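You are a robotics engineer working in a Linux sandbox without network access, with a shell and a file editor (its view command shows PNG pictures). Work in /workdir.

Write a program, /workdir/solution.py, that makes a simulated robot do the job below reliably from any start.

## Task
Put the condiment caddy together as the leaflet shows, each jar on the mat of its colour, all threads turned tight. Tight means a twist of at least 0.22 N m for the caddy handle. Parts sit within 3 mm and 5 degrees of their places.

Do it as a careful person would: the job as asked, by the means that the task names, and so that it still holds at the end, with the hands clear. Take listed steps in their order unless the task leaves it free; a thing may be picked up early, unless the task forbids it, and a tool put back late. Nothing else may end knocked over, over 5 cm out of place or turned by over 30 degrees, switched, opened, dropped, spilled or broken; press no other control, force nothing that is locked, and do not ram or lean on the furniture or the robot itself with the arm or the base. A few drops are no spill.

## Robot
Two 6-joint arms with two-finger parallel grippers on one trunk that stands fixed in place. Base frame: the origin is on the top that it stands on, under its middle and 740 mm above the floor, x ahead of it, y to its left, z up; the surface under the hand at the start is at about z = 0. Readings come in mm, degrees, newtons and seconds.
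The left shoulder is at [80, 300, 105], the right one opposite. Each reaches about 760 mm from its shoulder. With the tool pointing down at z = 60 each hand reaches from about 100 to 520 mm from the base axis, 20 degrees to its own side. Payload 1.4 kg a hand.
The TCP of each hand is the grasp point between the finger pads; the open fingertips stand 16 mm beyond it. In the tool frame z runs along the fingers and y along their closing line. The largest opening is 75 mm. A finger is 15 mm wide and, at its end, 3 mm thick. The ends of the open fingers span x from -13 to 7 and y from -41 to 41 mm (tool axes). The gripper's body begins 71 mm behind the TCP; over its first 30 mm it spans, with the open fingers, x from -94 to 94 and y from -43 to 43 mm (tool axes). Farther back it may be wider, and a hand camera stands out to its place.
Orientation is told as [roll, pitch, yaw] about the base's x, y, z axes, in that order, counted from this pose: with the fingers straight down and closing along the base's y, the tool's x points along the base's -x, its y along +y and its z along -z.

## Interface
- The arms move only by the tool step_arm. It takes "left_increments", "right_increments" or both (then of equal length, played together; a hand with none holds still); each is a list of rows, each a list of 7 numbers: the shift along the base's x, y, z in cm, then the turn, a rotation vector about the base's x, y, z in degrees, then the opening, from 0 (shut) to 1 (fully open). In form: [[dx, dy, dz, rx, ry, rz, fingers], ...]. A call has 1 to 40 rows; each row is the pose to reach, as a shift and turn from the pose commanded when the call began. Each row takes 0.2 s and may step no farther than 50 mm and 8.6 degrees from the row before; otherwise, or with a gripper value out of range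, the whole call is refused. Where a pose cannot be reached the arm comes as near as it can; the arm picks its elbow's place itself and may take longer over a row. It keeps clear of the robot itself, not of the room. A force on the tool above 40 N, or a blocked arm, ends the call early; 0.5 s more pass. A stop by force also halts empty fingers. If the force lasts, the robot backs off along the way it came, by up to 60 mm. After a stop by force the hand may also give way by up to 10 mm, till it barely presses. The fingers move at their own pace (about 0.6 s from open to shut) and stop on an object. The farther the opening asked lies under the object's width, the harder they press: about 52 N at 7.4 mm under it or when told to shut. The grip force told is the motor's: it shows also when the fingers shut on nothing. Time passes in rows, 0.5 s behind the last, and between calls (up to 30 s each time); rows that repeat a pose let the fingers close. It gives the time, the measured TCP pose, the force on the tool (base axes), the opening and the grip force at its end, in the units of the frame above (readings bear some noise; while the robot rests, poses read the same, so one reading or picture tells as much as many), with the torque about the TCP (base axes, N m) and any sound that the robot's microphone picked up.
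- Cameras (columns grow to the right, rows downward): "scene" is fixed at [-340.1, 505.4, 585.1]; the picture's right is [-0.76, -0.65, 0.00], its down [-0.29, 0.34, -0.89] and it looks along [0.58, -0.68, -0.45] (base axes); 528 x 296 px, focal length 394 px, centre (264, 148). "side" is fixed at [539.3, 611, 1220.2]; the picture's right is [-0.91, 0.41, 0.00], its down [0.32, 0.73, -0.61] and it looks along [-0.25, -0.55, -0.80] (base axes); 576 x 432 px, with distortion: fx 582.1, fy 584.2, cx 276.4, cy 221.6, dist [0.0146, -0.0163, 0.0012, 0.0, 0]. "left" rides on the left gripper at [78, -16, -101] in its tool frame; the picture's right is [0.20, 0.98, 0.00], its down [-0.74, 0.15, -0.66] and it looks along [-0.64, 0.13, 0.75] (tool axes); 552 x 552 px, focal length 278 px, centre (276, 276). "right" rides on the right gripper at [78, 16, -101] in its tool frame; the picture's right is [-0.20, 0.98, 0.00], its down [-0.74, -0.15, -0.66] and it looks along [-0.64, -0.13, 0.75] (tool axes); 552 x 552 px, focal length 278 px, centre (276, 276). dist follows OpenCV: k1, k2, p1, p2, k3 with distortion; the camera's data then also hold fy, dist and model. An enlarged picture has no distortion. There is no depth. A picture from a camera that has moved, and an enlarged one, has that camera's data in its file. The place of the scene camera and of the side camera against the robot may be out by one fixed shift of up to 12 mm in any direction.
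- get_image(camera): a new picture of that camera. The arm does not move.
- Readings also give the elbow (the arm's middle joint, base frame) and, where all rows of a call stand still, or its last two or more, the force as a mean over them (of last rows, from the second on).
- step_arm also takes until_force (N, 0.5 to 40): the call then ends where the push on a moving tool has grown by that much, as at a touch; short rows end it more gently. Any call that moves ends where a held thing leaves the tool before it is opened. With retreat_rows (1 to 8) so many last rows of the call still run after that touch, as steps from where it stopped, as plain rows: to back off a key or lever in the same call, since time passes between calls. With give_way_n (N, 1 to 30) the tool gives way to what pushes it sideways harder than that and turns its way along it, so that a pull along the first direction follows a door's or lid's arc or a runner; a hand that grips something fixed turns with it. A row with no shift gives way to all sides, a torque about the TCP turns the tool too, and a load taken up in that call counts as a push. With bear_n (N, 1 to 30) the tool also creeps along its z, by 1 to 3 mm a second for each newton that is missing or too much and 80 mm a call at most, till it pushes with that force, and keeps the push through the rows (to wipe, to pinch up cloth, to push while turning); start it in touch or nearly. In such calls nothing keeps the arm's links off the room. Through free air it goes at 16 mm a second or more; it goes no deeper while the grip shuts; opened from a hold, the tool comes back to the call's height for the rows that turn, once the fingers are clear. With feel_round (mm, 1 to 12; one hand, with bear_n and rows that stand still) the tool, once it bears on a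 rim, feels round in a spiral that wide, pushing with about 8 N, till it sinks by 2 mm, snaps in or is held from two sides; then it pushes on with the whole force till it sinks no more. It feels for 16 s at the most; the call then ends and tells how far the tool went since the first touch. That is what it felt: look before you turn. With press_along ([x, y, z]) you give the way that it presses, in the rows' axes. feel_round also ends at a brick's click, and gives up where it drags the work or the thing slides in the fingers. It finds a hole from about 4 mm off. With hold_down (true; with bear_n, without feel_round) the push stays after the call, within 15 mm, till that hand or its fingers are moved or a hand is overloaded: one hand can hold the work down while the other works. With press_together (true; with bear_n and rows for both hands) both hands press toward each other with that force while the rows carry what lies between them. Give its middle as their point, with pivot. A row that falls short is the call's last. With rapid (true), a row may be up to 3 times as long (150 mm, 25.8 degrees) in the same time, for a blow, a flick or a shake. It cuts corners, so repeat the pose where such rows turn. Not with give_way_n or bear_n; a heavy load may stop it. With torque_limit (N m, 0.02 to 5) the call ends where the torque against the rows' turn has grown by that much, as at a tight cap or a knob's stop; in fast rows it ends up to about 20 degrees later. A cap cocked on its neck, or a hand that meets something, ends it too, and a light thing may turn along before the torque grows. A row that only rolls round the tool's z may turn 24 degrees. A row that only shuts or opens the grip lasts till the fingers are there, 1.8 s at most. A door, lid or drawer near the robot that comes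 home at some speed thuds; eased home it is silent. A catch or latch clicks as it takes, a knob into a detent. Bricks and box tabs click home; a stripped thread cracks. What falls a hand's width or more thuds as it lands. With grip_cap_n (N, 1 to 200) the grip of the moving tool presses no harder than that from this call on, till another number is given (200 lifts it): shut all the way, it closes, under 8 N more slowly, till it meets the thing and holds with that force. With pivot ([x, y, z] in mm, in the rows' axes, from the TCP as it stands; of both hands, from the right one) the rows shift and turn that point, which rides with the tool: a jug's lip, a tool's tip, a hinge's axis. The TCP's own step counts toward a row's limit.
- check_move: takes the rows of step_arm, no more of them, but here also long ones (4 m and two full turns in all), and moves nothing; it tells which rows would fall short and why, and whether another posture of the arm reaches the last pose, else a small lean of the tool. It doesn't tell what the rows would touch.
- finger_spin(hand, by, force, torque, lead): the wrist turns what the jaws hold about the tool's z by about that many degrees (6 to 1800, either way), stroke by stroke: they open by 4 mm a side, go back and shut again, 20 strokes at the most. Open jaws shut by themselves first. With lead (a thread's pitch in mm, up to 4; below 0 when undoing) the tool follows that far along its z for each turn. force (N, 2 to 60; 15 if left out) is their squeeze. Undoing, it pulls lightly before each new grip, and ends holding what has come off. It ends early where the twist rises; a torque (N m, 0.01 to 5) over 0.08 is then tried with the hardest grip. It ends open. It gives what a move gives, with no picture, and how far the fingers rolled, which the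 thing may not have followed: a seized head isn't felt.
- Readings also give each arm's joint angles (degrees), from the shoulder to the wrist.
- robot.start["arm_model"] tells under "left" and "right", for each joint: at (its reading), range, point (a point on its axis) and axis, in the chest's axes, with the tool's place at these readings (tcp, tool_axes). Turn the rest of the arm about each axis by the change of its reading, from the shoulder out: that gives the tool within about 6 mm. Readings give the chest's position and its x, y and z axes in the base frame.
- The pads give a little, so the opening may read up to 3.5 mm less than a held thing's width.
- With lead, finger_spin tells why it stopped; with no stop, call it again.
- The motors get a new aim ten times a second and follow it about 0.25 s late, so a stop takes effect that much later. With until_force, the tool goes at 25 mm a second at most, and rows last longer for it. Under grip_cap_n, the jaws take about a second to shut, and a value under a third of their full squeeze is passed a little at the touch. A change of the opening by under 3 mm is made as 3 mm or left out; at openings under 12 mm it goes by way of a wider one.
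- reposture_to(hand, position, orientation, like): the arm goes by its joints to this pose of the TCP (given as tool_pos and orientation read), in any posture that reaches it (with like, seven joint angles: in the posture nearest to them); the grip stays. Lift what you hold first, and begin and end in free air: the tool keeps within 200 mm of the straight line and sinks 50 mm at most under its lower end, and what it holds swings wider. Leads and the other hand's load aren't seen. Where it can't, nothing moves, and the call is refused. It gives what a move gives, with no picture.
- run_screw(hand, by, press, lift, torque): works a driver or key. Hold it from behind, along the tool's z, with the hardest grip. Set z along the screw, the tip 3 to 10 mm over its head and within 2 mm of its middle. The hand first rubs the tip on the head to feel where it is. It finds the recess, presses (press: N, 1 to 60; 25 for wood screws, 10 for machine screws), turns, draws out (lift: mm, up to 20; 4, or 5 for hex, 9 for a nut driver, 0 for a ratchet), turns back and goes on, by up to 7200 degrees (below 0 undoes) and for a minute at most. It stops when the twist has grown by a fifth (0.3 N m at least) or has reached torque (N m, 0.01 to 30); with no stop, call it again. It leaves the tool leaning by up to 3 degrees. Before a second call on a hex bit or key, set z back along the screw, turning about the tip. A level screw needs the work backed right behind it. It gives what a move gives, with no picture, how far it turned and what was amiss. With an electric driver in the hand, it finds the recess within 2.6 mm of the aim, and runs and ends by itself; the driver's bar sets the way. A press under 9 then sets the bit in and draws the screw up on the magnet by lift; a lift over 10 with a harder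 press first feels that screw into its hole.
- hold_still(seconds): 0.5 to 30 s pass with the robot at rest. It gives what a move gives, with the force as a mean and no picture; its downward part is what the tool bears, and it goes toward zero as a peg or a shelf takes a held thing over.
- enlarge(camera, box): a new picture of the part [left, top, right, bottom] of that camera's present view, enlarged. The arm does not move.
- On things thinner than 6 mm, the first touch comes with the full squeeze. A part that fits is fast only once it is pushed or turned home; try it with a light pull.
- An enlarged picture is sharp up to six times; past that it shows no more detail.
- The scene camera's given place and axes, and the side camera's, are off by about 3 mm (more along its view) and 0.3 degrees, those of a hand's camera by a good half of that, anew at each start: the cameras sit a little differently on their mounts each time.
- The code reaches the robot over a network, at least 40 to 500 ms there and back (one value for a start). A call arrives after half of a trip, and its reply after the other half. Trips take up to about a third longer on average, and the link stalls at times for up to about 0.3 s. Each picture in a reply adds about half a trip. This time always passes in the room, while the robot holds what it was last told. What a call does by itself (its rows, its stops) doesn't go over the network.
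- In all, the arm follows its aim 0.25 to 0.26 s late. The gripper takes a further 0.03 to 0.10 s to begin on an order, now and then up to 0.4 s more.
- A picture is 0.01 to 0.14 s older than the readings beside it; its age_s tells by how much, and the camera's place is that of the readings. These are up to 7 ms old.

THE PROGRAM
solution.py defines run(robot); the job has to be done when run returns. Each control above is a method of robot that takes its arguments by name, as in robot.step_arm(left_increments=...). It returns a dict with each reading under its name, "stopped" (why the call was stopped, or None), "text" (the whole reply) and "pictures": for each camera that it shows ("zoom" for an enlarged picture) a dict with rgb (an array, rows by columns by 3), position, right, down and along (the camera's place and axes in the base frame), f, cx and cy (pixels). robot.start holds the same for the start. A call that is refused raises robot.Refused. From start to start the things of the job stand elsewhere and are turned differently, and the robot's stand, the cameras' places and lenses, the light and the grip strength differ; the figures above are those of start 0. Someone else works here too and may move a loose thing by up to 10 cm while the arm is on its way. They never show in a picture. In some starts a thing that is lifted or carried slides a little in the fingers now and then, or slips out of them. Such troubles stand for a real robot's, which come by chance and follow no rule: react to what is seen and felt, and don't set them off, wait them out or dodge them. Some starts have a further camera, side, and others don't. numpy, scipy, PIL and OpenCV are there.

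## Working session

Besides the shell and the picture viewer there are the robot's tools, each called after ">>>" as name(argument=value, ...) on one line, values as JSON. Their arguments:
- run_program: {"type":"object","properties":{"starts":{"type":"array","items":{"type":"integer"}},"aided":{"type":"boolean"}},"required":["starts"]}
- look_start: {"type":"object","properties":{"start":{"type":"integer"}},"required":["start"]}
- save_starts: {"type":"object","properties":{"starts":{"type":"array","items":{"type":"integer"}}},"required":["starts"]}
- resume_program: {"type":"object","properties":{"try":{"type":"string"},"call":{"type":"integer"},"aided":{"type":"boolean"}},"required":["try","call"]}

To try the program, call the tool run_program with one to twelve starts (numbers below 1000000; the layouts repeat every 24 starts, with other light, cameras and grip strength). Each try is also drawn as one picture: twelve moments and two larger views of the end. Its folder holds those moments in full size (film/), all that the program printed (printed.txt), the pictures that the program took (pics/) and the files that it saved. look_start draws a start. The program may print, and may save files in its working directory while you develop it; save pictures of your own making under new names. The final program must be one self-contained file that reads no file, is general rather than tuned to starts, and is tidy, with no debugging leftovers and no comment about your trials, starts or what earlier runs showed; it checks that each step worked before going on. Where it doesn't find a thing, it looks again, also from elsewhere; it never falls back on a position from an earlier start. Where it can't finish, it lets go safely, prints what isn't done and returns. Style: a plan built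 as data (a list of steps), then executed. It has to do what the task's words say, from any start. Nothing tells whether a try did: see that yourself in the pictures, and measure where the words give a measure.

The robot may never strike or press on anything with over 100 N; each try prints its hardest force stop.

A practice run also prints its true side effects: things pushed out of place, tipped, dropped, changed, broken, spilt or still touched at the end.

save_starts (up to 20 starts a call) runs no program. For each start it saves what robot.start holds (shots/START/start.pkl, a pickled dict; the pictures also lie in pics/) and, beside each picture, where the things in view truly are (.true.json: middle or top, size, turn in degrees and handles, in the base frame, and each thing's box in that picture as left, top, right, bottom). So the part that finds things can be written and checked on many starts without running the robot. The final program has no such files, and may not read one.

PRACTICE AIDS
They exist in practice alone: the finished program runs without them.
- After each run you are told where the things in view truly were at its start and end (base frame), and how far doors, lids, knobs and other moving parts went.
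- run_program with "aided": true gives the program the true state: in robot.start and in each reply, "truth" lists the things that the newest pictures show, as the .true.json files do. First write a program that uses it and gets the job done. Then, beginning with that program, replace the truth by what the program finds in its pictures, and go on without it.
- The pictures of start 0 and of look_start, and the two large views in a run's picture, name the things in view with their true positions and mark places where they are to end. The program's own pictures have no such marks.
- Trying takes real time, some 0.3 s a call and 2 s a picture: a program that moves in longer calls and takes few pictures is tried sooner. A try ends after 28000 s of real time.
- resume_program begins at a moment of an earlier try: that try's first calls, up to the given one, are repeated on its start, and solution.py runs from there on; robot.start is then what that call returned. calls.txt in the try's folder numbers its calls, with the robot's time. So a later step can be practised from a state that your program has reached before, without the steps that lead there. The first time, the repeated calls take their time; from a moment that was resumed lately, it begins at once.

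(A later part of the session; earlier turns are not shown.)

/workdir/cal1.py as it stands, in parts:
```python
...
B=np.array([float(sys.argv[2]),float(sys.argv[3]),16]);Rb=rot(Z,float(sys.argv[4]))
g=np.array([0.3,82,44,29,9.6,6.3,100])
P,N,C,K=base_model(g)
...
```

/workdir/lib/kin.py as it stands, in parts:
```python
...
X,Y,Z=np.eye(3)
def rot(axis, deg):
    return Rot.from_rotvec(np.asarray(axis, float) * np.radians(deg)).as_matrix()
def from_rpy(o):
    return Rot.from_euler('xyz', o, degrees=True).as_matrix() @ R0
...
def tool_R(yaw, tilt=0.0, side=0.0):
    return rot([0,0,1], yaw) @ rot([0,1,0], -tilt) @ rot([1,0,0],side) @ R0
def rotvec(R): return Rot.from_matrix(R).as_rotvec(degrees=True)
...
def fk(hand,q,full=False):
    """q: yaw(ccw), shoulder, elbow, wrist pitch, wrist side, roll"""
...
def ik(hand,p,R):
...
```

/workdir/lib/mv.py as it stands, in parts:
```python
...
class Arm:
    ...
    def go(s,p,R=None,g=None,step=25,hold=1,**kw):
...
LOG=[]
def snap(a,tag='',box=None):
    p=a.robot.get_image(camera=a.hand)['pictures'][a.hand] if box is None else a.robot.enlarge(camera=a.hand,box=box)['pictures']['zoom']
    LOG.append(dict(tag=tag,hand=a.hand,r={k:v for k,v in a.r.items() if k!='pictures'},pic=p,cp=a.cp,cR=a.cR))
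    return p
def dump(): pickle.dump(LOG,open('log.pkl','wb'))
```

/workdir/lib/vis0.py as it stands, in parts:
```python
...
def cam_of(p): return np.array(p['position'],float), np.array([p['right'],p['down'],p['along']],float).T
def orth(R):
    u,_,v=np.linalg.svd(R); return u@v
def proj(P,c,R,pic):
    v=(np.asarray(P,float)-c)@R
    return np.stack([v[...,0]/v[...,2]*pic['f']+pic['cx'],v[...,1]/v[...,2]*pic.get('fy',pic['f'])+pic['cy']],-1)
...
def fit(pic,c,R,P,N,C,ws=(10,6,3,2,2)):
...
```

>>> run_program(starts=[1,2,6,4], aided=true)

```text
start 1: the program ran to its end; ended at 87 s after 49 calls; force stops 0; side effects: none; picture: runs/006_start1/film.png
truly, at the start (base frame, mm): caddy base middle [370.0, -55.0, 42.0], turned 76.0 degrees; ring plate middle [393.0, 389.0, 12.0], turned 3.0 degrees; brass pillar middle [242.0, -227.0, 22.0], turned 155.0 degrees; condiment spoon middle [404.0, -220.0, 69.0], turned -90.0 degrees; chilli flake jar middle [485.0, -423.0, 35.0], turned -65.0 degrees; jar lid middle [115.0, -140.0, 15.0], turned -85.0 degrees; brass pillar middle [165.0, -255.0, 22.0], turned -97.0 degrees; condiment spoon middle [404.0, -262.0, 69.0], turned -90.0 degrees; sugar jar middle [286.0, 178.0, 35.0], turned -146.0 degrees; jar lid middle [128.0, 126.0, 15.0], turned -72.0 degrees; brass pillar middle [321.0, -474.0, 22.0], turned -140.0 degrees; condiment spoon middle [404.0, -304.0, 69.0], turned -90.0 degrees; fish sauce jar middle [122.0, 21.0, 35.0], turned 46.0 degrees; jar lid middle [420.0, 143.0, 15.0], turned -154.0 degrees; brass pillar middle [463.0, -244.0, 22.0], turned 107.0 degrees; condiment spoon middle [404.0, -346.0, 69.0], turned -90.0 degrees
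truly, at the end (base frame, mm): caddy base middle [370.0, -55.0, 42.0], turned 76.0 degrees; ring plate middle [393.0, 389.0, 12.0], turned 3.0 degrees; brass pillar middle [242.0, -227.0, 22.0], turned 155.0 degrees; condiment spoon middle [404.0, -220.0, 69.0], turned -90.0 degrees; chilli flake jar middle [485.0, -423.0, 35.0], turned -65.0 degrees; jar lid middle [115.0, -140.0, 15.0], turned -85.0 degrees; brass pillar middle [165.0, -255.0, 22.0], turned -97.0 degrees; condiment spoon middle [404.0, -262.0, 69.0], turned -90.0 degrees; sugar jar middle [286.0, 178.0, 35.0], turned -146.0 degrees; jar lid middle [128.0, 126.0, 15.0], turned -72.0 degrees; brass pillar middle [321.0, -474.0, 22.0], turned -140.0 degrees; condiment spoon middle [404.0, -304.0, 69.0], turned -90.0 degrees; fish sauce jar middle [122.0, 21.0, 35.0], turned 46.0 degrees; jar lid middle [420.0, 143.0, 15.0], turned -154.0 degrees; brass pillar middle [463.0, -244.0, 22.0], turned 107.0 degrees; condiment spoon middle [404.0, -346.0, 69.0], turned -90.0 degrees

start 2: the program ran to its end; ended at 84 s after 49 calls; force stops 0; side effects: none; picture: runs/006_start2/film.png
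truly, at the start (base frame, mm): caddy base middle [315.0, 155.0, 42.0], turned -90.0 degrees; ring plate middle [509.0, 486.0, 12.0], turned 37.0 degrees; brass pillar middle [344.0, 289.0, 22.0], turned 118.0 degrees; condiment spoon middle [404.0, -20.0, 69.0], turned -90.0 degrees; chilli flake jar middle [185.0, -89.0, 35.0], turned -80.0 degrees; jar lid middle [347.0, -273.0, 15.0], turned 167.0 degrees; brass pillar middle [453.0, -179.0, 22.0], turned -156.0 degrees; condiment spoon middle [404.0, -62.0, 69.0], turned -90.0 degrees; sugar jar middle [262.0, 3.0, 35.0], turned 174.0 degrees; jar lid middle [305.0, 423.0, 15.0], turned -25.0 degrees; brass pillar middle [451.0, 34.0, 22.0], turned -146.0 degrees; condiment spoon middle [404.0, -104.0, 69.0], turned -90.0 degrees; fish sauce jar middle [210.0, 396.0, 35.0], turned 131.0 degrees; jar lid middle [140.0, 575.0, 15.0], turned -133.0 degrees; brass pillar middle [226.0, -331.0, 22.0], turned -169.0 degrees; condiment spoon middle [404.0, -146.0, 69.0], turned -90.0 degrees
truly, at the end (base frame, mm): caddy base middle [315.0, 155.0, 42.0], turned -90.0 degrees; ring plate middle [509.0, 486.0, 12.0], turned 37.0 degrees; brass pillar middle [344.0, 289.0, 22.0], turned 118.0 degrees; condiment spoon middle [404.0, -20.0, 69.0], turned -90.0 degrees; chilli flake jar middle [185.0, -89.0, 35.0], turned -80.0 degrees; jar lid middle [347.0, -273.0, 15.0], turned 167.0 degrees; brass pillar middle [453.0, -179.0, 22.0], turned -156.0 degrees; condiment spoon middle [404.0, -62.0, 69.0], turned -90.0 degrees; sugar jar middle [262.0, 3.0, 35.0], turned 174.0 degrees; jar lid middle [305.0, 423.0, 15.0], turned -25.0 degrees; brass pillar middle [451.0, 34.0, 22.0], turned -146.0 degrees; condiment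 spoon middle [404.0, -104.0, 69.0], turned -90.0 degrees; fish sauce jar middle [210.0, 396.0, 35.0], turned 131.0 degrees; jar lid middle [140.0, 575.0, 15.0], turned -133.0 degrees; brass pillar middle [226.0, -331.0, 22.0], turned -169.0 degrees; condiment spoon middle [404.0, -146.0, 69.0], turned -90.0 degrees

start 6: the program ran to its end; ended at 74 s after 49 calls; force stops 0; side effects: none; picture: runs/006_start6/film.png
truly, at the start (base frame, mm): caddy base middle [330.0, 273.0, 42.0], turned -82.0 degrees; ring plate middle [528.0, 576.0, 12.0], turned 145.0 degrees; brass pillar middle [265.0, 33.0, 22.0], turned -2.0 degrees; condiment spoon middle [440.0, 67.0, 69.0], turned -90.0 degrees; chilli flake jar middle [74.0, 96.0, 35.0], turned -99.0 degrees; jar lid middle [237.0, -296.0, 15.0], turned 144.0 degrees; brass pillar middle [338.0, -239.0, 22.0], turned -29.0 degrees; condiment spoon middle [440.0, 25.0, 69.0], turned -90.0 degrees; sugar jar middle [344.0, 537.0, 35.0], turned 155.0 degrees; jar lid middle [281.0, 440.0, 15.0], turned -9.0 degrees; brass pillar middle [170.0, -182.0, 22.0], turned -56.0 degrees; condiment spoon middle [440.0, -17.0, 69.0], turned -90.0 degrees; fish sauce jar middle [224.0, 670.0, 35.0], turned -25.0 degrees; jar lid middle [139.0, 455.0, 15.0], turned -59.0 degrees; brass pillar middle [440.0, -162.0, 22.0], turned 114.0 degrees; condiment spoon middle [440.0, -59.0, 69.0], turned -90.0 degrees
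truly, at the end (base frame, mm): caddy base middle [330.0, 273.0, 42.0], turned -82.0 degrees; ring plate middle [528.0, 576.0, 12.0], turned 145.0 degrees; brass pillar middle [265.0, 33.0, 22.0], turned -2.0 degrees; condiment spoon middle [440.0, 67.0, 69.0], turned -90.0 degrees; chilli flake jar middle [74.0, 96.0, 35.0], turned -99.0 degrees; jar lid middle [237.0, -296.0, 15.0], turned 144.0 degrees; brass pillar middle [338.0, -239.0, 22.0], turned -29.0 degrees; condiment spoon middle [440.0, 25.0, 69.0], turned -90.0 degrees; sugar jar middle [344.0, 537.0, 35.0], turned 155.0 degrees; jar lid middle [281.0, 440.0, 15.0], turned -9.0 degrees; brass pillar middle [170.0, -182.0, 22.0], turned -56.0 degrees; condiment spoon middle [440.0, -17.0, 69.0], turned -90.0 degrees; fish sauce jar middle [224.0, 670.0, 35.0], turned -25.0 degrees; jar lid middle [139.0, 455.0, 15.0], turned -59.0 degrees; brass pillar middle [440.0, -162.0, 22.0], turned 114.0 degrees; condiment spoon middle [440.0, -59.0, 69.0], turned -90.0 degrees

start 4: the program ran to its end; ended at 93 s after 49 calls; force stops 0; side effects: none; picture: runs/006_start4/film.png
truly, at the start (base frame, mm): caddy base middle [339.0, -117.0, 42.0], turned -84.0 degrees; ring plate middle [461.0, 188.0, 12.0], turned 18.0 degrees; brass pillar middle [488.0, -460.0, 22.0], turned -119.0 degrees; condiment spoon middle [407.0, -324.0, 69.0], turned -93.0 degrees; chilli flake jar middle [232.0, -304.0, 35.0], turned 38.0 degrees; jar lid middle [294.0, -577.0, 15.0], turned 65.0 degrees; brass pillar middle [364.0, -583.0, 22.0], turned 37.0 degrees; condiment spoon middle [405.0, -366.0, 69.0], turned -93.0 degrees; sugar jar middle [230.0, 78.0, 35.0], turned -177.0 degrees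; jar lid middle [167.0, 179.0, 15.0], turned 143.0 degrees; brass pillar middle [464.0, -514.0, 22.0], turned 154.0 degrees; condiment spoon middle [402.0, -408.0, 69.0], turned -93.0 degrees; fish sauce jar middle [238.0, 402.0, 35.0], turned -160.0 degrees; jar lid middle [292.0, 265.0, 15.0], turned -5.0 degrees; brass pillar middle [186.0, -217.0, 22.0], turned 90.0 degrees; condiment spoon middle [400.0, -450.0, 69.0], turned -93.0 degrees
truly, at the end (base frame, mm): caddy base middle [339.0, -117.0, 42.0], turned -84.0 degrees; ring plate middle [461.0, 188.0, 12.0], turned 18.0 degrees; brass pillar middle [488.0, -460.0, 22.0], turned -119.0 degrees; condiment spoon middle [407.0, -324.0, 69.0], turned -93.0 degrees; chilli flake jar middle [232.0, -304.0, 35.0], turned 38.0 degrees; jar lid middle [294.0, -577.0, 15.0], turned 65.0 degrees; brass pillar middle [364.0, -583.0, 22.0], turned 37.0 degrees; condiment spoon middle [405.0, -366.0, 69.0], turned -93.0 degrees; sugar jar middle [230.0, 78.0, 35.0], turned -177.0 degrees; jar lid middle [167.0, 179.0, 15.0], turned 143.0 degrees; brass pillar middle [464.0, -514.0, 22.0], turned 154.0 degrees; condiment spoon middle [402.0, -408.0, 69.0], turned -93.0 degrees; fish sauce jar middle [238.0, 402.0, 35.0], turned -160.0 degrees; jar lid middle [292.0, 265.0, 15.0], turned -5.0 degrees; brass pillar middle [186.0, -217.0, 22.0], turned 90.0 degrees; condiment spoon middle [400.0, -450.0, 69.0], turned -93.0 degrees
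```

```bash
cd /workdir; sed -i 's/g=np.array(\[0.3,82,44,29,9.6,6.3,100\])/g=np.array([0.2,82,44,29.05,9.55,6.45,100])/' cal1.py; python3 cal1.py runs/005_start0 318 -266 1 >/dev/null; python3 cal1.py runs/006_start1 370 -55 76 | head -8|cut -c1-60; echo; python3 cal1.py runs/006_start2 315 155 -90 | head -8|cut -c1-60; echo; python3 cal1.py runs/006_start6 330 273 -82 | head -8|cut -c1-60; echo; python3 cal1.py runs/006_start4 339 -117 -84 | head -8|cut -c1-60
cat > cal3.py <<'E'
import sys; sys.path.insert(0,'/workdir/lib')
from vis0 import *
import pickle
np.set_printoptions(precision=2,suppress=True,linewidth=170)
def grav(hand,q):
    p,R,pts,ax=fk(hand,q,True)
    ms=[(1.4,(pts[1]+pts[2])/2,1),(1.0,(pts[2]+pts[3])/2,2),(0.45,(pts[3]+pts[4])/2,3),(0.4,pts[4]+R@[0,0,15],4),(0.6,pts[4]+R@[15,0,70],5)]
    return np.array([sum(np.cross(c-pts[j],[0,0,-9.81e-3*m])@ax[j] for m,c,k in ms if k>=j) for j in range(6)])
for run,B in (('005_start0',(318,-266)),('006_start1',(370,-55)),('006_start2',(315,155)),('006_start6',(330,273)),('006_start4',(339,-117))):
    O=[o for o in pickle.load(open(f'runs/{run}/fit.pkl','rb')) if o[5].sum()>230]
    D=[]
    for l,c,R,*_ in O:
        h=l['hand']; p=np.array(l['r'][h+'_tool_pos']); Rt=from_rpy(l['r'][h+'_orientation']); q=ik(h,p,Rt)
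        c0,R0_=cam_of(l['pic']); D.append((q,Rt.T@(c0-p),Rt.T@orth(R0_),c,R,grav(h,q)))
    mc=np.mean([d[1] for d in D],0); mR=orth(np.mean([d[2] for d in D],0))
    def f(x,raw=False):
        r=[]
        for q,_,_,c,R,tau in D:
            p,Rt=fk(h,q+x[:6]+x[6:12]*tau)
            cc=p+Rt@(mc+x[12:15]); RR=Rt@rot(x[15:18],1)@mR
            Rb=rot(Z,x[21]); b=np.array([*B,16])
            r.append(np.r_[cc-(Rb@(c-b)+b+x[18:21]),4*rotvec(RR@(Rb@R).T)])
        if raw: return np.array(r)
        return np.concatenate(r+[x[:6]/3*.3,x[6:12]/1*.3,x[12:15]/2*.3,x[15:18]/.2*.3,x[18:22]/[.3,.3,5,.3]*.3])
    s=least_squares(f,np.zeros(22),loss='soft_l1'); x=s.x
    print(run,h,len(D),'off',x[:6],'flex',x[6:12],'\n   cam',x[12:15],x[15:18],'base',x[18:22],'res',f(x,True).std(0)/[1,1,1,4,4,4], 'mount',mc)
    # per picture joint errors
    if run[-1] in '1':
      for q,_,_,c,R,tau in D:
        Rb=rot(Z,x[21]); b=np.array([*B,16]); c2=Rb@(c-b)+b+x[18:21]; Rt=Rb@R@(rot(x[15:18],1)@mR).T
        print('     ',q.round(0),ik(h,c2-Rt@(mc+x[12:15]),Rt)-q,tau[1:])
E
python3 cal3.py
```

```text
353 0.18 [-1.15 -2.76 -6.8 ] [-0.75 -0.58  0.84] [(-0.04), (
481 0.25 [-2.08 -2.62 -8.2 ] [-0.84 -0.43  0.99] [(-0.07), (
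433 0.24 [-1.56 -2.99 -8.53] [-0.85 -0.65  0.94] [(-0.05), (
460 0.2 [-2.92  1.07 -8.01] [-0.62 -0.49  1.29] [(-0.05), (-
411 0.24 [-1.84 -1.43 -7.28] [-0.69 -0.31  0.99] [(-0.03), (
355 0.21 [-2.3  -0.85 -7.21] [-0.74 -0.14  1.13] [(-0.04), (
359 0.2 [-2.06 -2.36 -8.41] [-1.03 -0.23  0.99] [(-0.04), (-
490 0.27 [-1.48 -1.96 -6.79] [-0.81 -0.19  1.12] [(-0.07), (

319 0.36 [ 2.07 -5.36 -1.53] [-2.46 -0.23  4.59] [(-0.13), (
351 0.3 [-4.42 -7.79 -4.31] [-2.81 -0.71  4.08] [(-0.11), (-
236 0.35 [-16.92  -1.2   -5.27] [-0.98  0.71  4.27] [(-0.13)
264 0.3 [-12.48  -4.33  -7.42] [-1.5  -0.21  4.84] [(-0.09),
275 0.26 [ 4.52  0.92 -2.49] [-0.89 -0.59  4.52] [(-0.04), (
186 0.33 [-1.12 -4.45 -4.32] [-2.07 -1.34  4.49] [(-0.07), (
405 0.35 [-11.57  -7.21  -7.51] [-2.01 -0.11  4.77] [(-0.14)
318 0.35 [-12.24  -4.27  -4.91] [-1.25  0.68  4.27] [(-0.11)

411 0.27 [  5.19   0.16 -10.11] [1.1  2.25 1.91] [(-0.1), (-
383 0.19 [ 0.04 -3.99 -5.87] [-0.69  2.64  1.57] [(-0.03), (
455 0.21 [ 0.39 -0.77 -4.68] [-0.06  2.14  2.15] [(-0.05), (
324 0.17 [-0.29  1.97 -4.16] [1.07 2.63 2.11] [(-0.04), (-0.
449 0.18 [-1.31 -0.05 -5.37] [0.39 2.76 1.76] [(-0.04), (-0.
329 0.16 [ 0.84 -0.8  -5.04] [-0.04  2.71  1.86] [(-0.01), (
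461 0.25 [-0.7  -6.24 -5.89] [-1.74  2.47  1.66] [(-0.09), (
443 0.27 [ 0.29 -9.38 -7.87] [-3.05  1.7   1.59] [(-0.08), (

223 0.17 [-8.58  2.09 -8.3 ] [-0.85 -4.21 -0.19] [(-0.01), (
336 0.19 [-6.96  4.18 -7.37] [ 0.67 -3.79 -0.39] [(0.0), (-0
459 0.31 [-5.69  1.29 -7.62] [-0.18 -4.05  0.  ] [(-0.06), (
315 0.17 [-8.01  7.69 -9.31] [ 1.06 -3.81 -0.29] [(0.03), (-
415 0.22 [-12.18  10.13 -11.72] [ 1.87 -3.3  -0.19] [(-0.03)
461 0.34 [-12.12  11.72  -6.97] [ 2.49 -2.96 -0.17] [(-0.06)
314 0.21 [-7.1   4.59 -6.88] [ 0.23 -3.79 -0.12] [(0.03), (-
465 0.31 [-10.32   9.36  -7.9 ] [ 1.68 -3.51 -0.41] [(-0.04)
005_start0 right 39 off [ 0.07 -0.19 -0.25  0.79  0.19  0.55] flex [-0.    0.04  0.01  0.43 -0.02  0.09] 
   cam [-0.9   0.47 -0.28] [ 0.09 -0.06 -0.01] base [-1.68 -0.13  7.21  0.08] res [0.26 0.46 0.43 0.16 0.07 0.13] mount [  77.93   16.16 -101.4 ]
006_start1 right 24 off [ 0.29 -0.46 -0.99  0.22  0.55 -0.93] flex [-0.    0.04  0.23  0.18  0.36  0.31] 
   cam [1.44 1.43 0.44] [ 0.02  0.06 -0.03] base [-0.18 -0.12  6.56 -0.09] res [0.38 0.39 0.38 0.1  0.05 0.14] mount [  77.78   16.49 -101.48]
      [ 27.  19.  60.  83. -25. -30.] [ 0.06 -0.26  0.26  0.21  0.59 -0.99] [ 7.41  4.73  0.35  0.15 -0.02]
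      [46. -3. 85. 73. -1. 31.] [ 0.18 -0.29  0.28  0.26  0.57 -0.94] [ 4.61  4.99  0.48  0.05 -0.02]
      [ 53.  -4. 101.  63.  -2.  24.] [ 0.23 -0.31  0.36  0.22  0.8  -0.83] [ 4.64  5.17  0.38  0.05 -0.02]
      [ 41.  -1.  86.  82.  -4. 112.] [ 0.4  -0.25  0.17  0.25  0.64 -0.97] [ 4.73  4.91  0.35  0.11 -0.02]
      [46.  7. 89. 76. -1. 36.] [ 0.24 -0.21  0.14  0.27  0.67 -0.75] [ 5.86  4.89  0.1   0.06 -0.01]
      [ 10.  -3.  91.  67. -14.  -3.] [ 0.29 -0.18  0.01  0.37  0.33 -1.  ] [ 4.75  5.13  0.49  0.1  -0.02]
      [53. 23. 69. 66. 12. 29.] [ 0.2  -0.08  0.24  0.3   0.55 -0.91] [ 8.32  5.16  0.45 -0.05 -0.  ]
      [ 14. -12.  98.  66.  -9. -40.] [ 0.3  -0.25  0.01  0.4   0.34 -1.04] [3.44 5.18 0.58 0.01 0.02]
      [36. -7. 91. 78.  2. 46.] [ 0.27 -0.31  0.16  0.27  0.61 -0.87] [ 3.88  4.9   0.38  0.05 -0.02]
      [ 18.  -2.  91.  83. -20. -66.] [ 0.36 -0.28  0.06  0.28  0.54 -0.91] [ 4.54  4.82  0.16  0.08 -0.  ]
      [ 31. -13. 108.  58.  -7.   4.] [ 0.09 -0.4   0.32  0.23  0.48 -1.07] [ 3.41  5.31  0.55  0.05 -0.01]
      [63. -7. 96. 75. 15. 18.] [ 0.3  -0.33  0.4   0.19  0.53 -0.9 ] [ 3.9   4.96  0.31 -0.09  0.01]
      [ 10. -14.  96.  73.  -5.  23.] [ 0.33 -0.24  0.05  0.28  0.34 -0.95] [ 3.02  4.97  0.49  0.07 -0.02]
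      [67.  2. 93. 69. 12.  8.] [ 0.29 -0.24  0.42  0.17  0.56 -0.79] [ 5.29  5.05  0.29 -0.08  0.01]
      [ 22.   6.  87.  77. -15. -71.] [ 0.32 -0.18  0.02  0.32  0.51 -0.96] [5.85 4.93 0.18 0.04 0.01]
      [ 54.   1.  84.  82.   4. -34.] [ 0.28 -0.24  0.24  0.27  0.49 -0.84] [ 4.88  4.8   0.24 -0.08  0.02]
      [ 32.  -3.  97.  62. -11. -47.] [ 0.35 -0.31  0.19  0.39  0.54 -0.98] [4.83 5.25 0.49 0.03 0.01]
      [41. 12. 76. 82. 15. 83.] [ 0.15 -0.2   0.18  0.2   0.4  -0.92] [ 6.55  4.88  0.24 -0.04 -0.01]
      [ 52. -12. 105.  69.   6.  -9.] [ 0.21 -0.29  0.18  0.35  0.56 -0.85] [ 3.33  5.08  0.36 -0.06  0.01]
      [ 42. -22. 109.  66.   4.  28.] [ 0.54 -0.39  0.23  0.34  0.61 -0.9 ] [ 2.05  5.16  0.56  0.01 -0.01]
      [ 35.  -3.  88.  79.  -7. -19.] [ 0.48 -0.33  0.18  0.31  0.58 -0.88] [ 4.43  4.86  0.3   0.03 -0.  ]
      [ 61. -11.  98.  65.   9.  17.] [ 0.37 -0.29  0.32  0.36  0.61 -0.91] [ 3.62  5.18  0.55 -0.04  0.  ]
      [37.  4. 80. 80.  5. 64.] [ 0.52 -0.18  0.05  0.3   0.65 -0.86] [ 5.4   4.89  0.35  0.03 -0.02]
      [ 37.  15.  60.  81. -18. -46.] [ 0.33 -0.08 -0.05  0.51  0.73 -0.92] [6.86 4.73 0.48 0.08 0.01]
006_start2 left 23 off [ 0.37 -0.63 -0.13 -0.44  0.3  -4.59] flex [ 0.    0.04 -0.11  0.17  0.35 -0.11] 
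   cam [ 0.24 -0.06 -1.42] [ 0.11  0.05 -0.02] base [ 6.29 -0.74 10.98  0.2 ] res [0.55 0.56 0.5  0.13 0.09 0.16] mount [  77.25  -16.46 -101.5 ]
006_start6 left 24 off [ 0.24 -0.17 -0.75  2.23  0.19 -1.32] flex [-0.    0.01  0.24  0.36 -1.39  0.49] 
   cam [1.61 0.04 0.3 ] [ 0.12 -0.15 -0.01] base [-9.65  0.18  7.38 -0.37] res [0.28 0.51 0.68 0.25 0.09 0.13] mount [  77.14  -16.25 -101.51]
006_start4 right 22 off [ 0.75 -0.31  0.16 -4.23  1.25  0.27] flex [ 0.    0.05  0.09  0.24 -0.41 -0.47] 
   cam [ 0.92  0.7  -0.92] [ 0.05 -0.14 -0.01] base [15.77  0.69  3.1   0.32] res [0.52 0.35 0.8  0.24 0.09 0.12] mount [  78.01   16.3  -101.53]
```

```bash
cd /workdir
cat > exp.py <<'E'
def zoom_at(a,P,half,tag):
    p=a.robot.start['pictures'][a.hand]; R0_=from_rpy(a.robot.start[a.hand+'_orientation'])
    c=a.p+a.R@R0_.T@(p['position']-a.robot.start[a.hand+'_tool_pos']); Rc=a.R@R0_.T@np.array([p['right'],p['down'],p['along']]).T
    v=Rc.T@(np.array(P)-c); u=v[:2]/v[2]*p['f']+276; h=half/v[2]*p['f']
    u=np.clip(u,h,552-h)
    snap(a,tag,[int(u[0]-h),int(u[1]-h),int(u[0]+h),int(u[1]+h)])
def run(robot):
    a=Arm(robot,'right')
    a.go([190,-600,150],tool_R(0,5))
    a.go([260,-640,100],tool_R(-35,30),hold=3); snap(a,'w'); zoom_at(a,[369,-741,15],40,'lid'); zoom_at(a,[381,-667,22],35,'pillar')
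    a.go([290,-660,50],tool_R(-35,30),hold=3); snap(a,'w'); zoom_at(a,[369,-741,15],40,'lid'); zoom_at(a,[381,-667,22],35,'pillar')
    a.go([260,-640,150],tool_R(-35,10))
    a.go([300,-520,140],tool_R(-20,0),hold=3); snap(a,'w'); zoom_at(a,[260,-530,15],70,'handle')
    a.go([320,-500,100],tool_R(0,25),hold=3); snap(a,'w'); zoom_at(a,[404,-504,69],70,'spoon'); zoom_at(a,[404,-504,110],30,'bowl')
    a.go([330,-520,170],tool_R(0,5),hold=3); snap(a,'w'); zoom_at(a,[390,-500,30],130,'rack')
    a.go([130,-480,150],tool_R(-90,5),hold=3)
    a.go([250,-330,150],tool_R(0,5),hold=3)
    a.go([270,-266,100],tool_R(0,28),hold=3); snap(a,'w'); zoom_at(a,[318,-266,55],45,'rod')
    for g in (1,0.6,0.3,0):
        a.go([260,-266,190],tool_R(0,15),g,hold=5); snap(a,'g')
    a.go([250,-150,140],tool_R(70,5),1)
    a.go([255,-130,100],tool_R(80,28),hold=3); snap(a,'w'); zoom_at(a,[257,-71,35],55,'jar')
    a.go([250,-150,160],tool_R(70,5),1)
    a=Arm(robot,'left')
    a.go([400,200,140],tool_R(-50,5))
    a.go([450,110,100],tool_R(-50,0),hold=3); snap(a,'w'); zoom_at(a,[491,63,12],40,'boss')
    a.go([440,130,70],tool_R(-50,25),hold=3); snap(a,'w'); zoom_at(a,[491,63,12],40,'boss')
    a.go([470,90,130],tool_R(-50,5),hold=3); snap(a,'w')
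    dump()
E
cat lib/kin.py lib/mv.py exp.py > solution.py
```

```text
(no output)
```

>>> run_program(starts=[0])

```text
start 0: the program ran to its end; ended at 48 s after 47 calls; force stops 0; side effects: none; picture: runs/007_start0/film.png
truly, at the start (base frame, mm): caddy base middle [318.0, -266.0, 42.0], turned 1.0 degrees; ring plate middle [491.0, 63.0, 12.0], turned -71.0 degrees; brass pillar middle [187.0, -257.0, 22.0], turned -134.0 degrees; condiment spoon middle [404.0, -420.0, 69.0], turned -90.0 degrees; chilli flake jar middle [110.0, -533.0, 35.0], turned 102.0 degrees; jar lid middle [369.0, -741.0, 15.0], turned 48.0 degrees; brass pillar middle [241.0, -418.0, 22.0], turned 95.0 degrees; condiment spoon middle [404.0, -462.0, 69.0], turned -90.0 degrees; sugar jar middle [168.0, 82.0, 35.0], turned -160.0 degrees; jar lid middle [207.0, 249.0, 15.0], turned 147.0 degrees; brass pillar middle [313.0, -404.0, 22.0], turned -60.0 degrees; condiment spoon middle [404.0, -504.0, 69.0], turned -90.0 degrees; fish sauce jar middle [257.0, -71.0, 35.0], turned -120.0 degrees; jar lid middle [269.0, 87.0, 15.0], turned -106.0 degrees; brass pillar middle [381.0, -667.0, 22.0], turned 85.0 degrees; condiment spoon middle [404.0, -546.0, 69.0], turned -90.0 degrees
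truly, at the end (base frame, mm): caddy base middle [318.0, -266.0, 42.0], turned 1.0 degrees; ring plate middle [491.0, 63.0, 12.0], turned -71.0 degrees; brass pillar middle [187.0, -257.0, 22.0], turned -134.0 degrees; condiment spoon middle [404.0, -420.0, 69.0], turned -90.0 degrees; chilli flake jar middle [110.0, -533.0, 35.0], turned 102.0 degrees; jar lid middle [369.0, -741.0, 15.0], turned 48.0 degrees; brass pillar middle [241.0, -418.0, 22.0], turned 95.0 degrees; condiment spoon middle [404.0, -462.0, 69.0], turned -90.0 degrees; sugar jar middle [168.0, 82.0, 35.0], turned -160.0 degrees; jar lid middle [207.0, 249.0, 15.0], turned 147.0 degrees; brass pillar middle [313.0, -404.0, 22.0], turned -60.0 degrees; condiment spoon middle [404.0, -504.0, 69.0], turned -90.0 degrees; fish sauce jar middle [257.0, -71.0, 35.0], turned -120.0 degrees; jar lid middle [269.0, 87.0, 15.0], turned -106.0 degrees; brass pillar middle [381.0, -667.0, 22.0], turned 85.0 degrees; condiment spoon middle [404.0, -546.0, 69.0], turned -90.0 degrees
```

```bash
cd /workdir; cat > /tmp/t.py <<'E'
import pickle,cv2,numpy as np
L=pickle.load(open('/workdir/runs/007_start0/log.pkl','rb'))
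ims=[]
for i,l in enumerate(L):
    if l['tag'] in('w','g'): continue
    im=cv2.resize(l['pic']['rgb'][:,:,::-1],(400,400),interpolation=cv2.INTER_AREA).copy(); cv2.putText(im,f"{i} {l['tag']}",(5,20),0,0.7,(255,0,0),2); ims.append(im)
while len(ims)%4: ims.append(ims[0]*0)
cv2.imwrite('/workdir/pics/m1.png',np.vstack([np.hstack(ims[i:i+4]) for i in range(0,len(ims),4)]))
print([(i,l['tag']) for i,l in enumerate(L)])
E
python3 /tmp/t.py
```

```text
[(0, 'w'), (1, 'lid'), (2, 'pillar'), (3, 'w'), (4, 'lid'), (5, 'pillar'), (6, 'w'), (7, 'handle'), (8, 'w'), (9, 'spoon'), (10, 'bowl'), (11, 'w'), (12, 'rack'), (13, 'w'), (14, 'rod'), (15, 'g'), (16, 'g'), (17, 'g'), (18, 'g'), (19, 'w'), (20, 'jar'), (21, 'w'), (22, 'boss'), (23, 'w'), (24, 'boss'), (25, 'w')]
```

View /workdir/pics/m1.png

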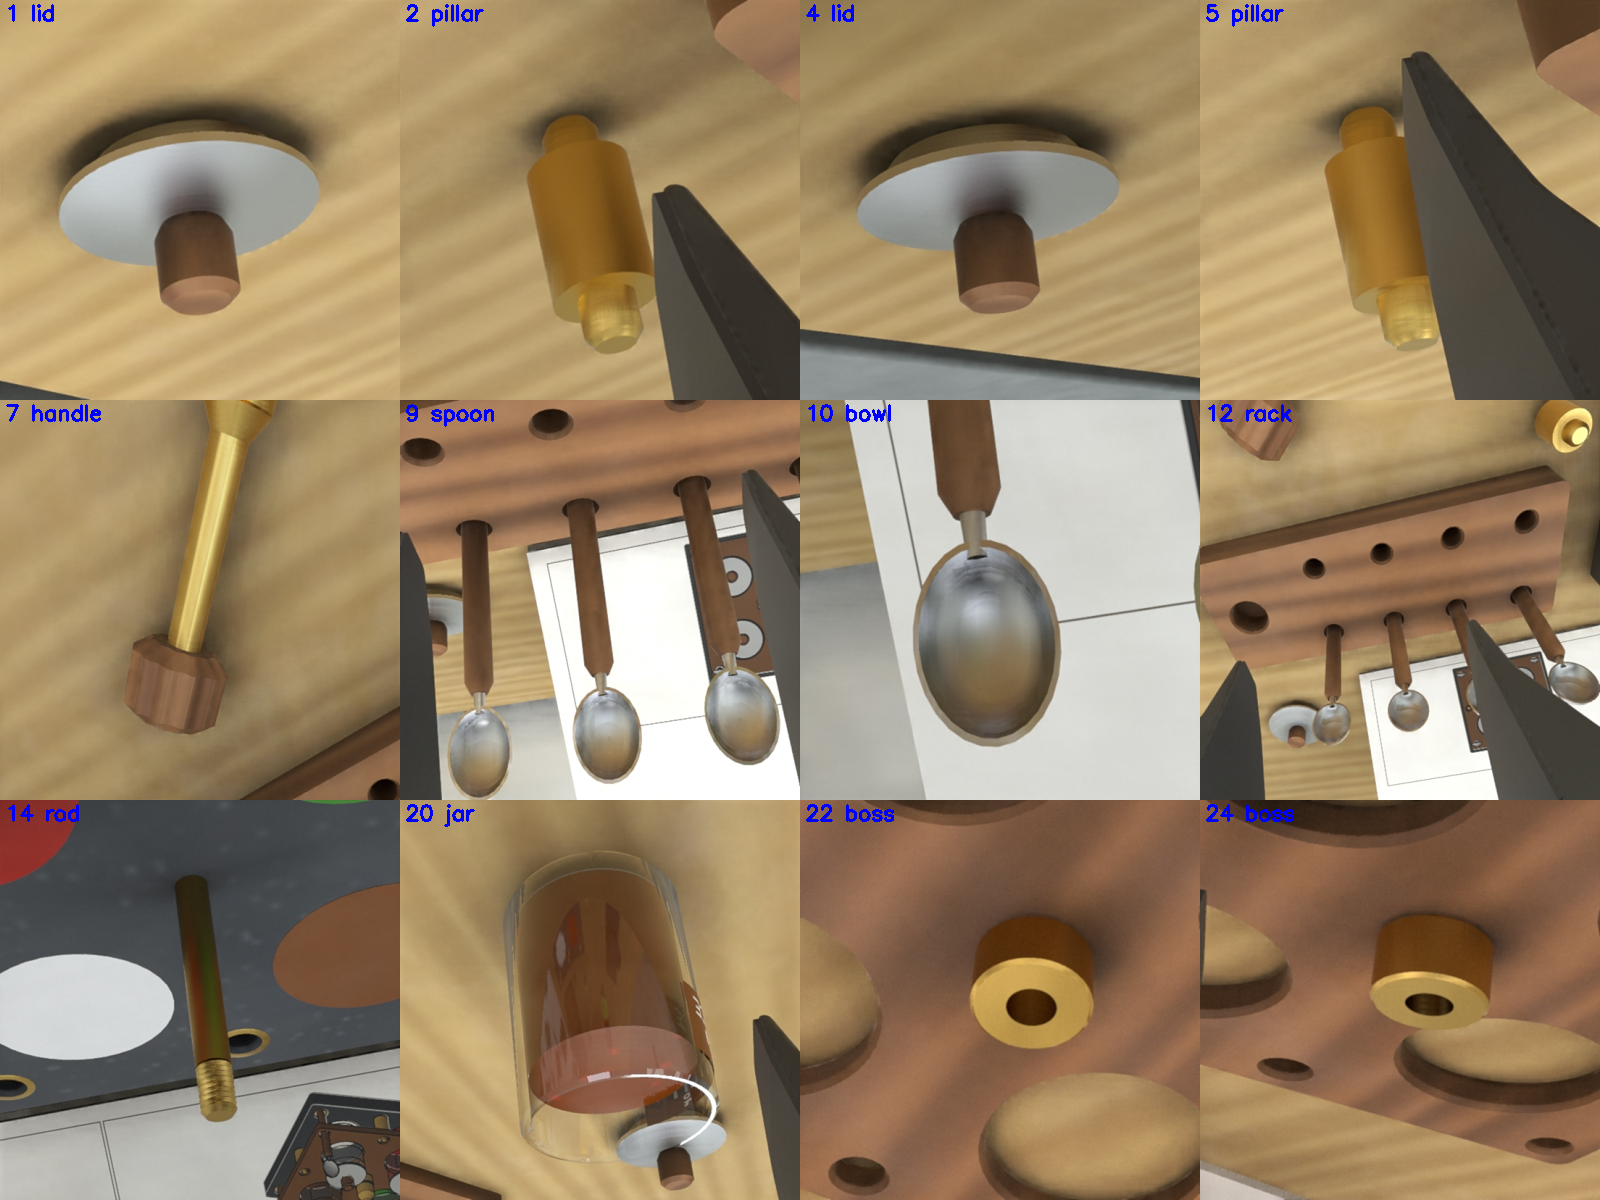

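```bash
cd /workdir; cat > lib/meas.py <<'E'
from vis0 import *
import pickle
def truecam(l):
    h=l['hand']; p=np.array(l['r'][h+'_tool_pos']); Rt=from_rpy(l['r'][h+'_orientation']); q=ik(h,p,Rt)
    c0,Rc=cam_of(l['pic']); Rc=orth(Rc)
    if h=='left': return c0,Rc
    p2,R2=fk(h,q+[0.07,0,-0.2,0.95,0.19,0.55])
    return p2+R2@(Rt.T@(c0-p)+[-.9,.47,-.28])-[-1.68,-.13,3.21], R2@rot([.09,-.06,0],1)@Rt.T@Rc
def plane(l,O,u,v,ur,vr,s,grid=5,cam=None):
    c,R=cam or truecam(l); us,vs=np.meshgrid(np.arange(ur[0],ur[1],1/s),np.arange(vr[1],vr[0],-1/s))
    uv=proj(np.array(O)+us[...,None]*u+vs[...,None]*v,c,R,l['pic']).astype(np.float32)-0.5
    im=cv2.remap(l['pic']['rgb'],uv[...,0],uv[...,1],cv2.INTER_CUBIC)[:,:,::-1].copy(); g=im.copy()
    for a in range(int(np.ceil(ur[0]/grid))*grid,ur[1],grid):
        x=int(round((a-ur[0])*s)); cv2.line(g,(x,0),(x,9999),(255,0,0),1)
        if a%(2*grid)==0: cv2.putText(im,str(a),(x+2,12),0,0.4,(0,0,255),1)
    for a in range(int(np.ceil(vr[0]/grid))*grid,vr[1],grid):
        y=int(round((vr[1]-a)*s)); cv2.line(g,(0,y),(9999,y),(255,0,0),1)
        if a%(2*grid)==0: cv2.putText(im,str(a),(0,y-2),0,0.4,(0,0,255),1)
    return cv2.addWeighted(im,0.75,g,0.25,0)
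def side(l,xy,ur,vr,s,**k):
    c,R=truecam(l); d=np.array([*xy,0])-c; d[2]=0; d/=np.linalg.norm(d)
    print('elev',np.degrees(np.arctan2(c[2]-np.mean(vr),np.hypot(*(c[:2]-xy)))).round(1))
    return plane(l,[*xy,0],np.cross(d,Z),Z,ur,vr,s,**k)
def row(ims):
    h=max(i.shape[0] for i in ims); return np.hstack([np.pad(i,((0,h-i.shape[0]),(0,4),(0,0))) for i in ims])
E
cat > /tmp/t.py <<'E'
import sys; sys.path.insert(0,'/workdir/lib')
from meas import *
L=pickle.load(open('/workdir/runs/007_start0/log.pkl','rb'))
a=row([side(L[4],(369,-741),(-32,32),(-10,40),10),side(L[2],(381,-667),(-15,15),(-5,52),10),side(L[14],(318,-266),(-12,12),(15,90),8),side(L[20],(257,-71),(-32,32),(-12,85),6)])
b=row([side(L[9],(404,-504),(-20,20),(20,135),5),side(L[24],(491,63),(-25,25),(-5,35),10),plane(L[6],[260,-530,12],X,Y,(-60,60),(-50,90),4)])
cv2.imwrite('/workdir/pics/m1.png',np.vstack([np.pad(i,((0,4),(0,max(a.shape[1],b.shape[1])-i.shape[1]),(0,0))) for i in (a,b)]))
E
python3 /tmp/t.py
```

```text
elev 19.8
elev 28.1
elev 31.7
elev 33.8
elev 22.4
elev 28.7
```

View /workdir/pics/m1.png

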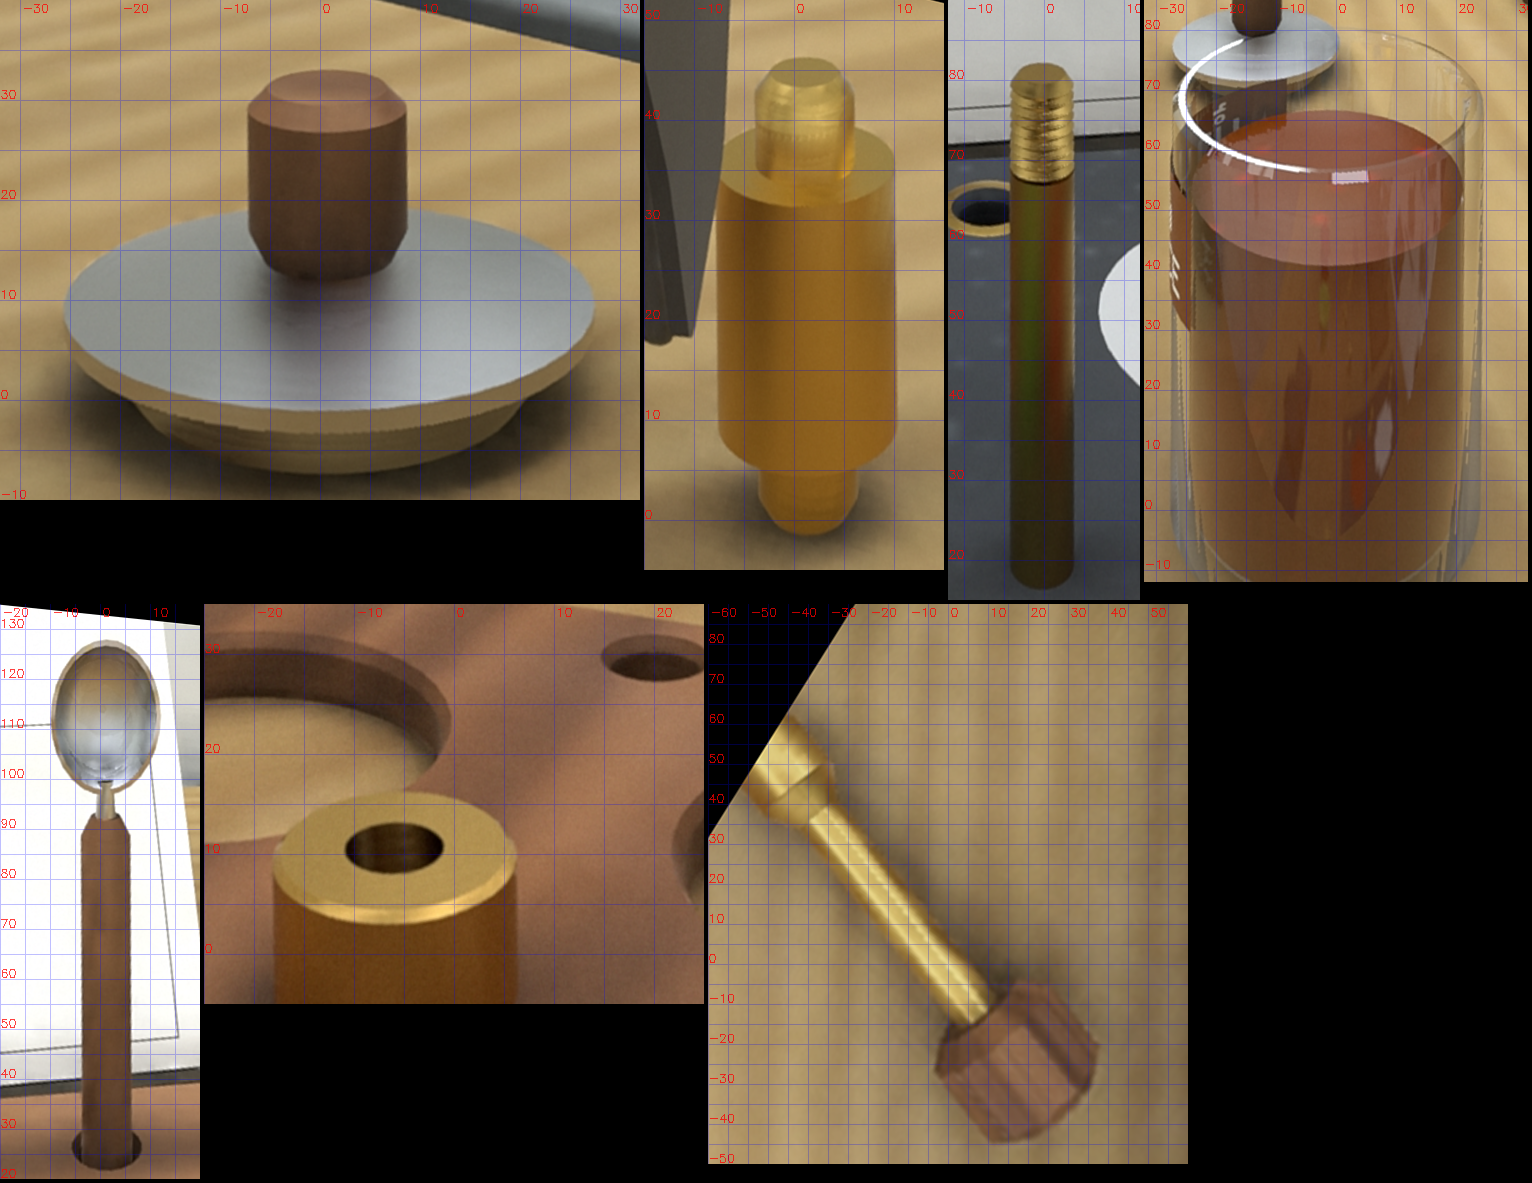

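```bash
cd /workdir
cat > exp.py <<'E'
def zs(a,cam,P,half,tag):
    p=a.robot.start['pictures'][cam]; Rc=np.array([p['right'],p['down'],p['along']]).T
    v=Rc.T@(np.array(P)-p['position']); u=v[:2]/v[2]*p['f']+[p['cx'],p['cy']]; h=half/v[2]*p['f']
    pic=a.robot.enlarge(camera=cam,box=[int(u[0]-h),int(u[1]-h),int(u[0]+h),int(u[1]+h)])['pictures']['zoom']
    LOG.append(dict(tag=tag,hand=a.hand,r={k:v for k,v in a.r.items() if k!='pictures'},pic=pic))
def run(robot):
    a=Arm(robot,'right'); l=Arm(robot,'left')
    zs(a,'side',[491,63,8],100,'x')
    l.go([300,450,150],tool_R(30,5))
    zs(a,'side',[491,63,8],110,'plate')
    zs(a,'side',[385,-500,26],120,'rack')
    zs(a,'side',[240,-520,15],70,'handle')
    a.go([190,-560,170],tool_R(0,5)); a.go([300,-200,200],tool_R(20,20))
    for cam in ('scene',):
        c=robot.start['pictures'][cam]['position']; P=np.array([330,-100,230.])
        d=c-(P+[0,0,50]); d/=np.linalg.norm(d)
        y=d; z=-Z-(-Z@y)*y; z/=np.linalg.norm(z)
        R=np.array([np.cross(y,z),y,z]).T; R=rot(y,-25)@R
        print(ik('right',P,R))
        a.go(P,R,0,hold=4); zs(a,cam,P+R@[0,0,-70],130,'y'); zs(a,cam,P+R@[-20,0,-30],65,'y')
        x=d; R=np.array([x,np.cross(z,x),z]).T
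        P=np.array([330,-200,200.]); print(ik('right',P,R))
        a.go(P,R,0,hold=4); zs(a,cam,P+R@[0,0,-70],130,'x'); zs(a,cam,P+R@[-20,0,-30],65,'x')
        a.go(P,R,1,hold=5); zs(a,cam,P+R@[0,0,-70],130,'x')
    dump()
E
cat lib/kin.py lib/mv.py exp.py > solution.py
```

```text
(no output)
```

>>> run_program(starts=[0])

```text
start 0: the program ran to its end; ended at 15 s after 15 calls; force stops 0; side effects: none; picture: runs/008_start0/film.png
truly, at the start (base frame, mm): caddy base middle [318.0, -266.0, 42.0], turned 1.0 degrees; ring plate middle [491.0, 63.0, 12.0], turned -71.0 degrees; brass pillar middle [187.0, -257.0, 22.0], turned -134.0 degrees; condiment spoon middle [404.0, -420.0, 69.0], turned -90.0 degrees; chilli flake jar middle [110.0, -533.0, 35.0], turned 102.0 degrees; jar lid middle [369.0, -741.0, 15.0], turned 48.0 degrees; brass pillar middle [241.0, -418.0, 22.0], turned 95.0 degrees; condiment spoon middle [404.0, -462.0, 69.0], turned -90.0 degrees; sugar jar middle [168.0, 82.0, 35.0], turned -160.0 degrees; jar lid middle [207.0, 249.0, 15.0], turned 147.0 degrees; brass pillar middle [313.0, -404.0, 22.0], turned -60.0 degrees; condiment spoon middle [404.0, -504.0, 69.0], turned -90.0 degrees; fish sauce jar middle [257.0, -71.0, 35.0], turned -120.0 degrees; jar lid middle [269.0, 87.0, 15.0], turned -106.0 degrees; brass pillar middle [381.0, -667.0, 22.0], turned 85.0 degrees; condiment spoon middle [404.0, -546.0, 69.0], turned -90.0 degrees
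truly, at the end (base frame, mm): caddy base middle [318.0, -266.0, 42.0], turned 1.0 degrees; ring plate middle [491.0, 63.0, 12.0], turned -71.0 degrees; brass pillar middle [187.0, -257.0, 22.0], turned -134.0 degrees; condiment spoon middle [404.0, -420.0, 69.0], turned -90.0 degrees; chilli flake jar middle [110.0, -533.0, 35.0], turned 102.0 degrees; jar lid middle [369.0, -741.0, 15.0], turned 48.0 degrees; brass pillar middle [241.0, -418.0, 22.0], turned 95.0 degrees; condiment spoon middle [404.0, -462.0, 69.0], turned -90.0 degrees; sugar jar middle [168.0, 82.0, 35.0], turned -160.0 degrees; jar lid middle [207.0, 249.0, 15.0], turned 147.0 degrees; brass pillar middle [313.0, -404.0, 22.0], turned -60.0 degrees; condiment spoon middle [404.0, -504.0, 69.0], turned -90.0 degrees; fish sauce jar middle [257.0, -71.0, 35.0], turned -120.0 degrees; jar lid middle [269.0, 87.0, 15.0], turned -106.0 degrees; brass pillar middle [381.0, -667.0, 22.0], turned 85.0 degrees; condiment spoon middle [404.0, -546.0, 69.0], turned -90.0 degrees
[ 25.95253748   9.9729551   71.53759795  80.21497659 -25.27963591
 -13.64623921]
[  6.09451472  21.02262397  68.02082768 103.64927472 -13.80226671
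  46.64819949]
```

```bash
cd /workdir; cat > /tmp/t.py <<'E'
import sys; sys.path.insert(0,'/workdir/lib')
from meas import *
L=pickle.load(open('/workdir/runs/008_start0/log.pkl','rb'))
def tl(l,u,ur,vr,s):
    p=np.array(l['r']['right_tool_pos']); R=from_rpy(l['r']['right_orientation'])
    print(R.T@(l['pic']['position']-p))
    return plane(l,p,R[:,u],-R[:,2],ur,vr,s,10,cam_of(l['pic']))
a=row([tl(L[4],0,(-110,130),(-30,200),3),tl(L[5],0,(-85,40),(-25,90),5),tl(L[7],1,(-60,60),(-25,90),4)])
cv2.imwrite('/workdir/pics/m1.png',a)
Rb=rot(Z,-71)
b=row([plane(L[1],[491,63,9],Rb[:,0],Rb[:,1],(-105,105),(-105,105),4,10,cam_of(L[1]['pic'])),plane(L[2],[404,-483,26],X,Y,(-80,40),(-150,110),3,10,cam_of(L[2]['pic'])),plane(L[3],[240,-520,14],rot(Z,-52)[:,0],rot(Z,-52)[:,1],(-80,80),(-40,40),4,10,cam_of(L[3]['pic']))])
cv2.imwrite('/workdir/pics/m2.png',b)
E
python3 /tmp/t.py
```

```text
[-20.93137565 970.22710357 -48.97402389]
[-20.93137565 970.22710357 -48.97402389]
[ 478.66005844  863.34311042 -122.04061677]
```

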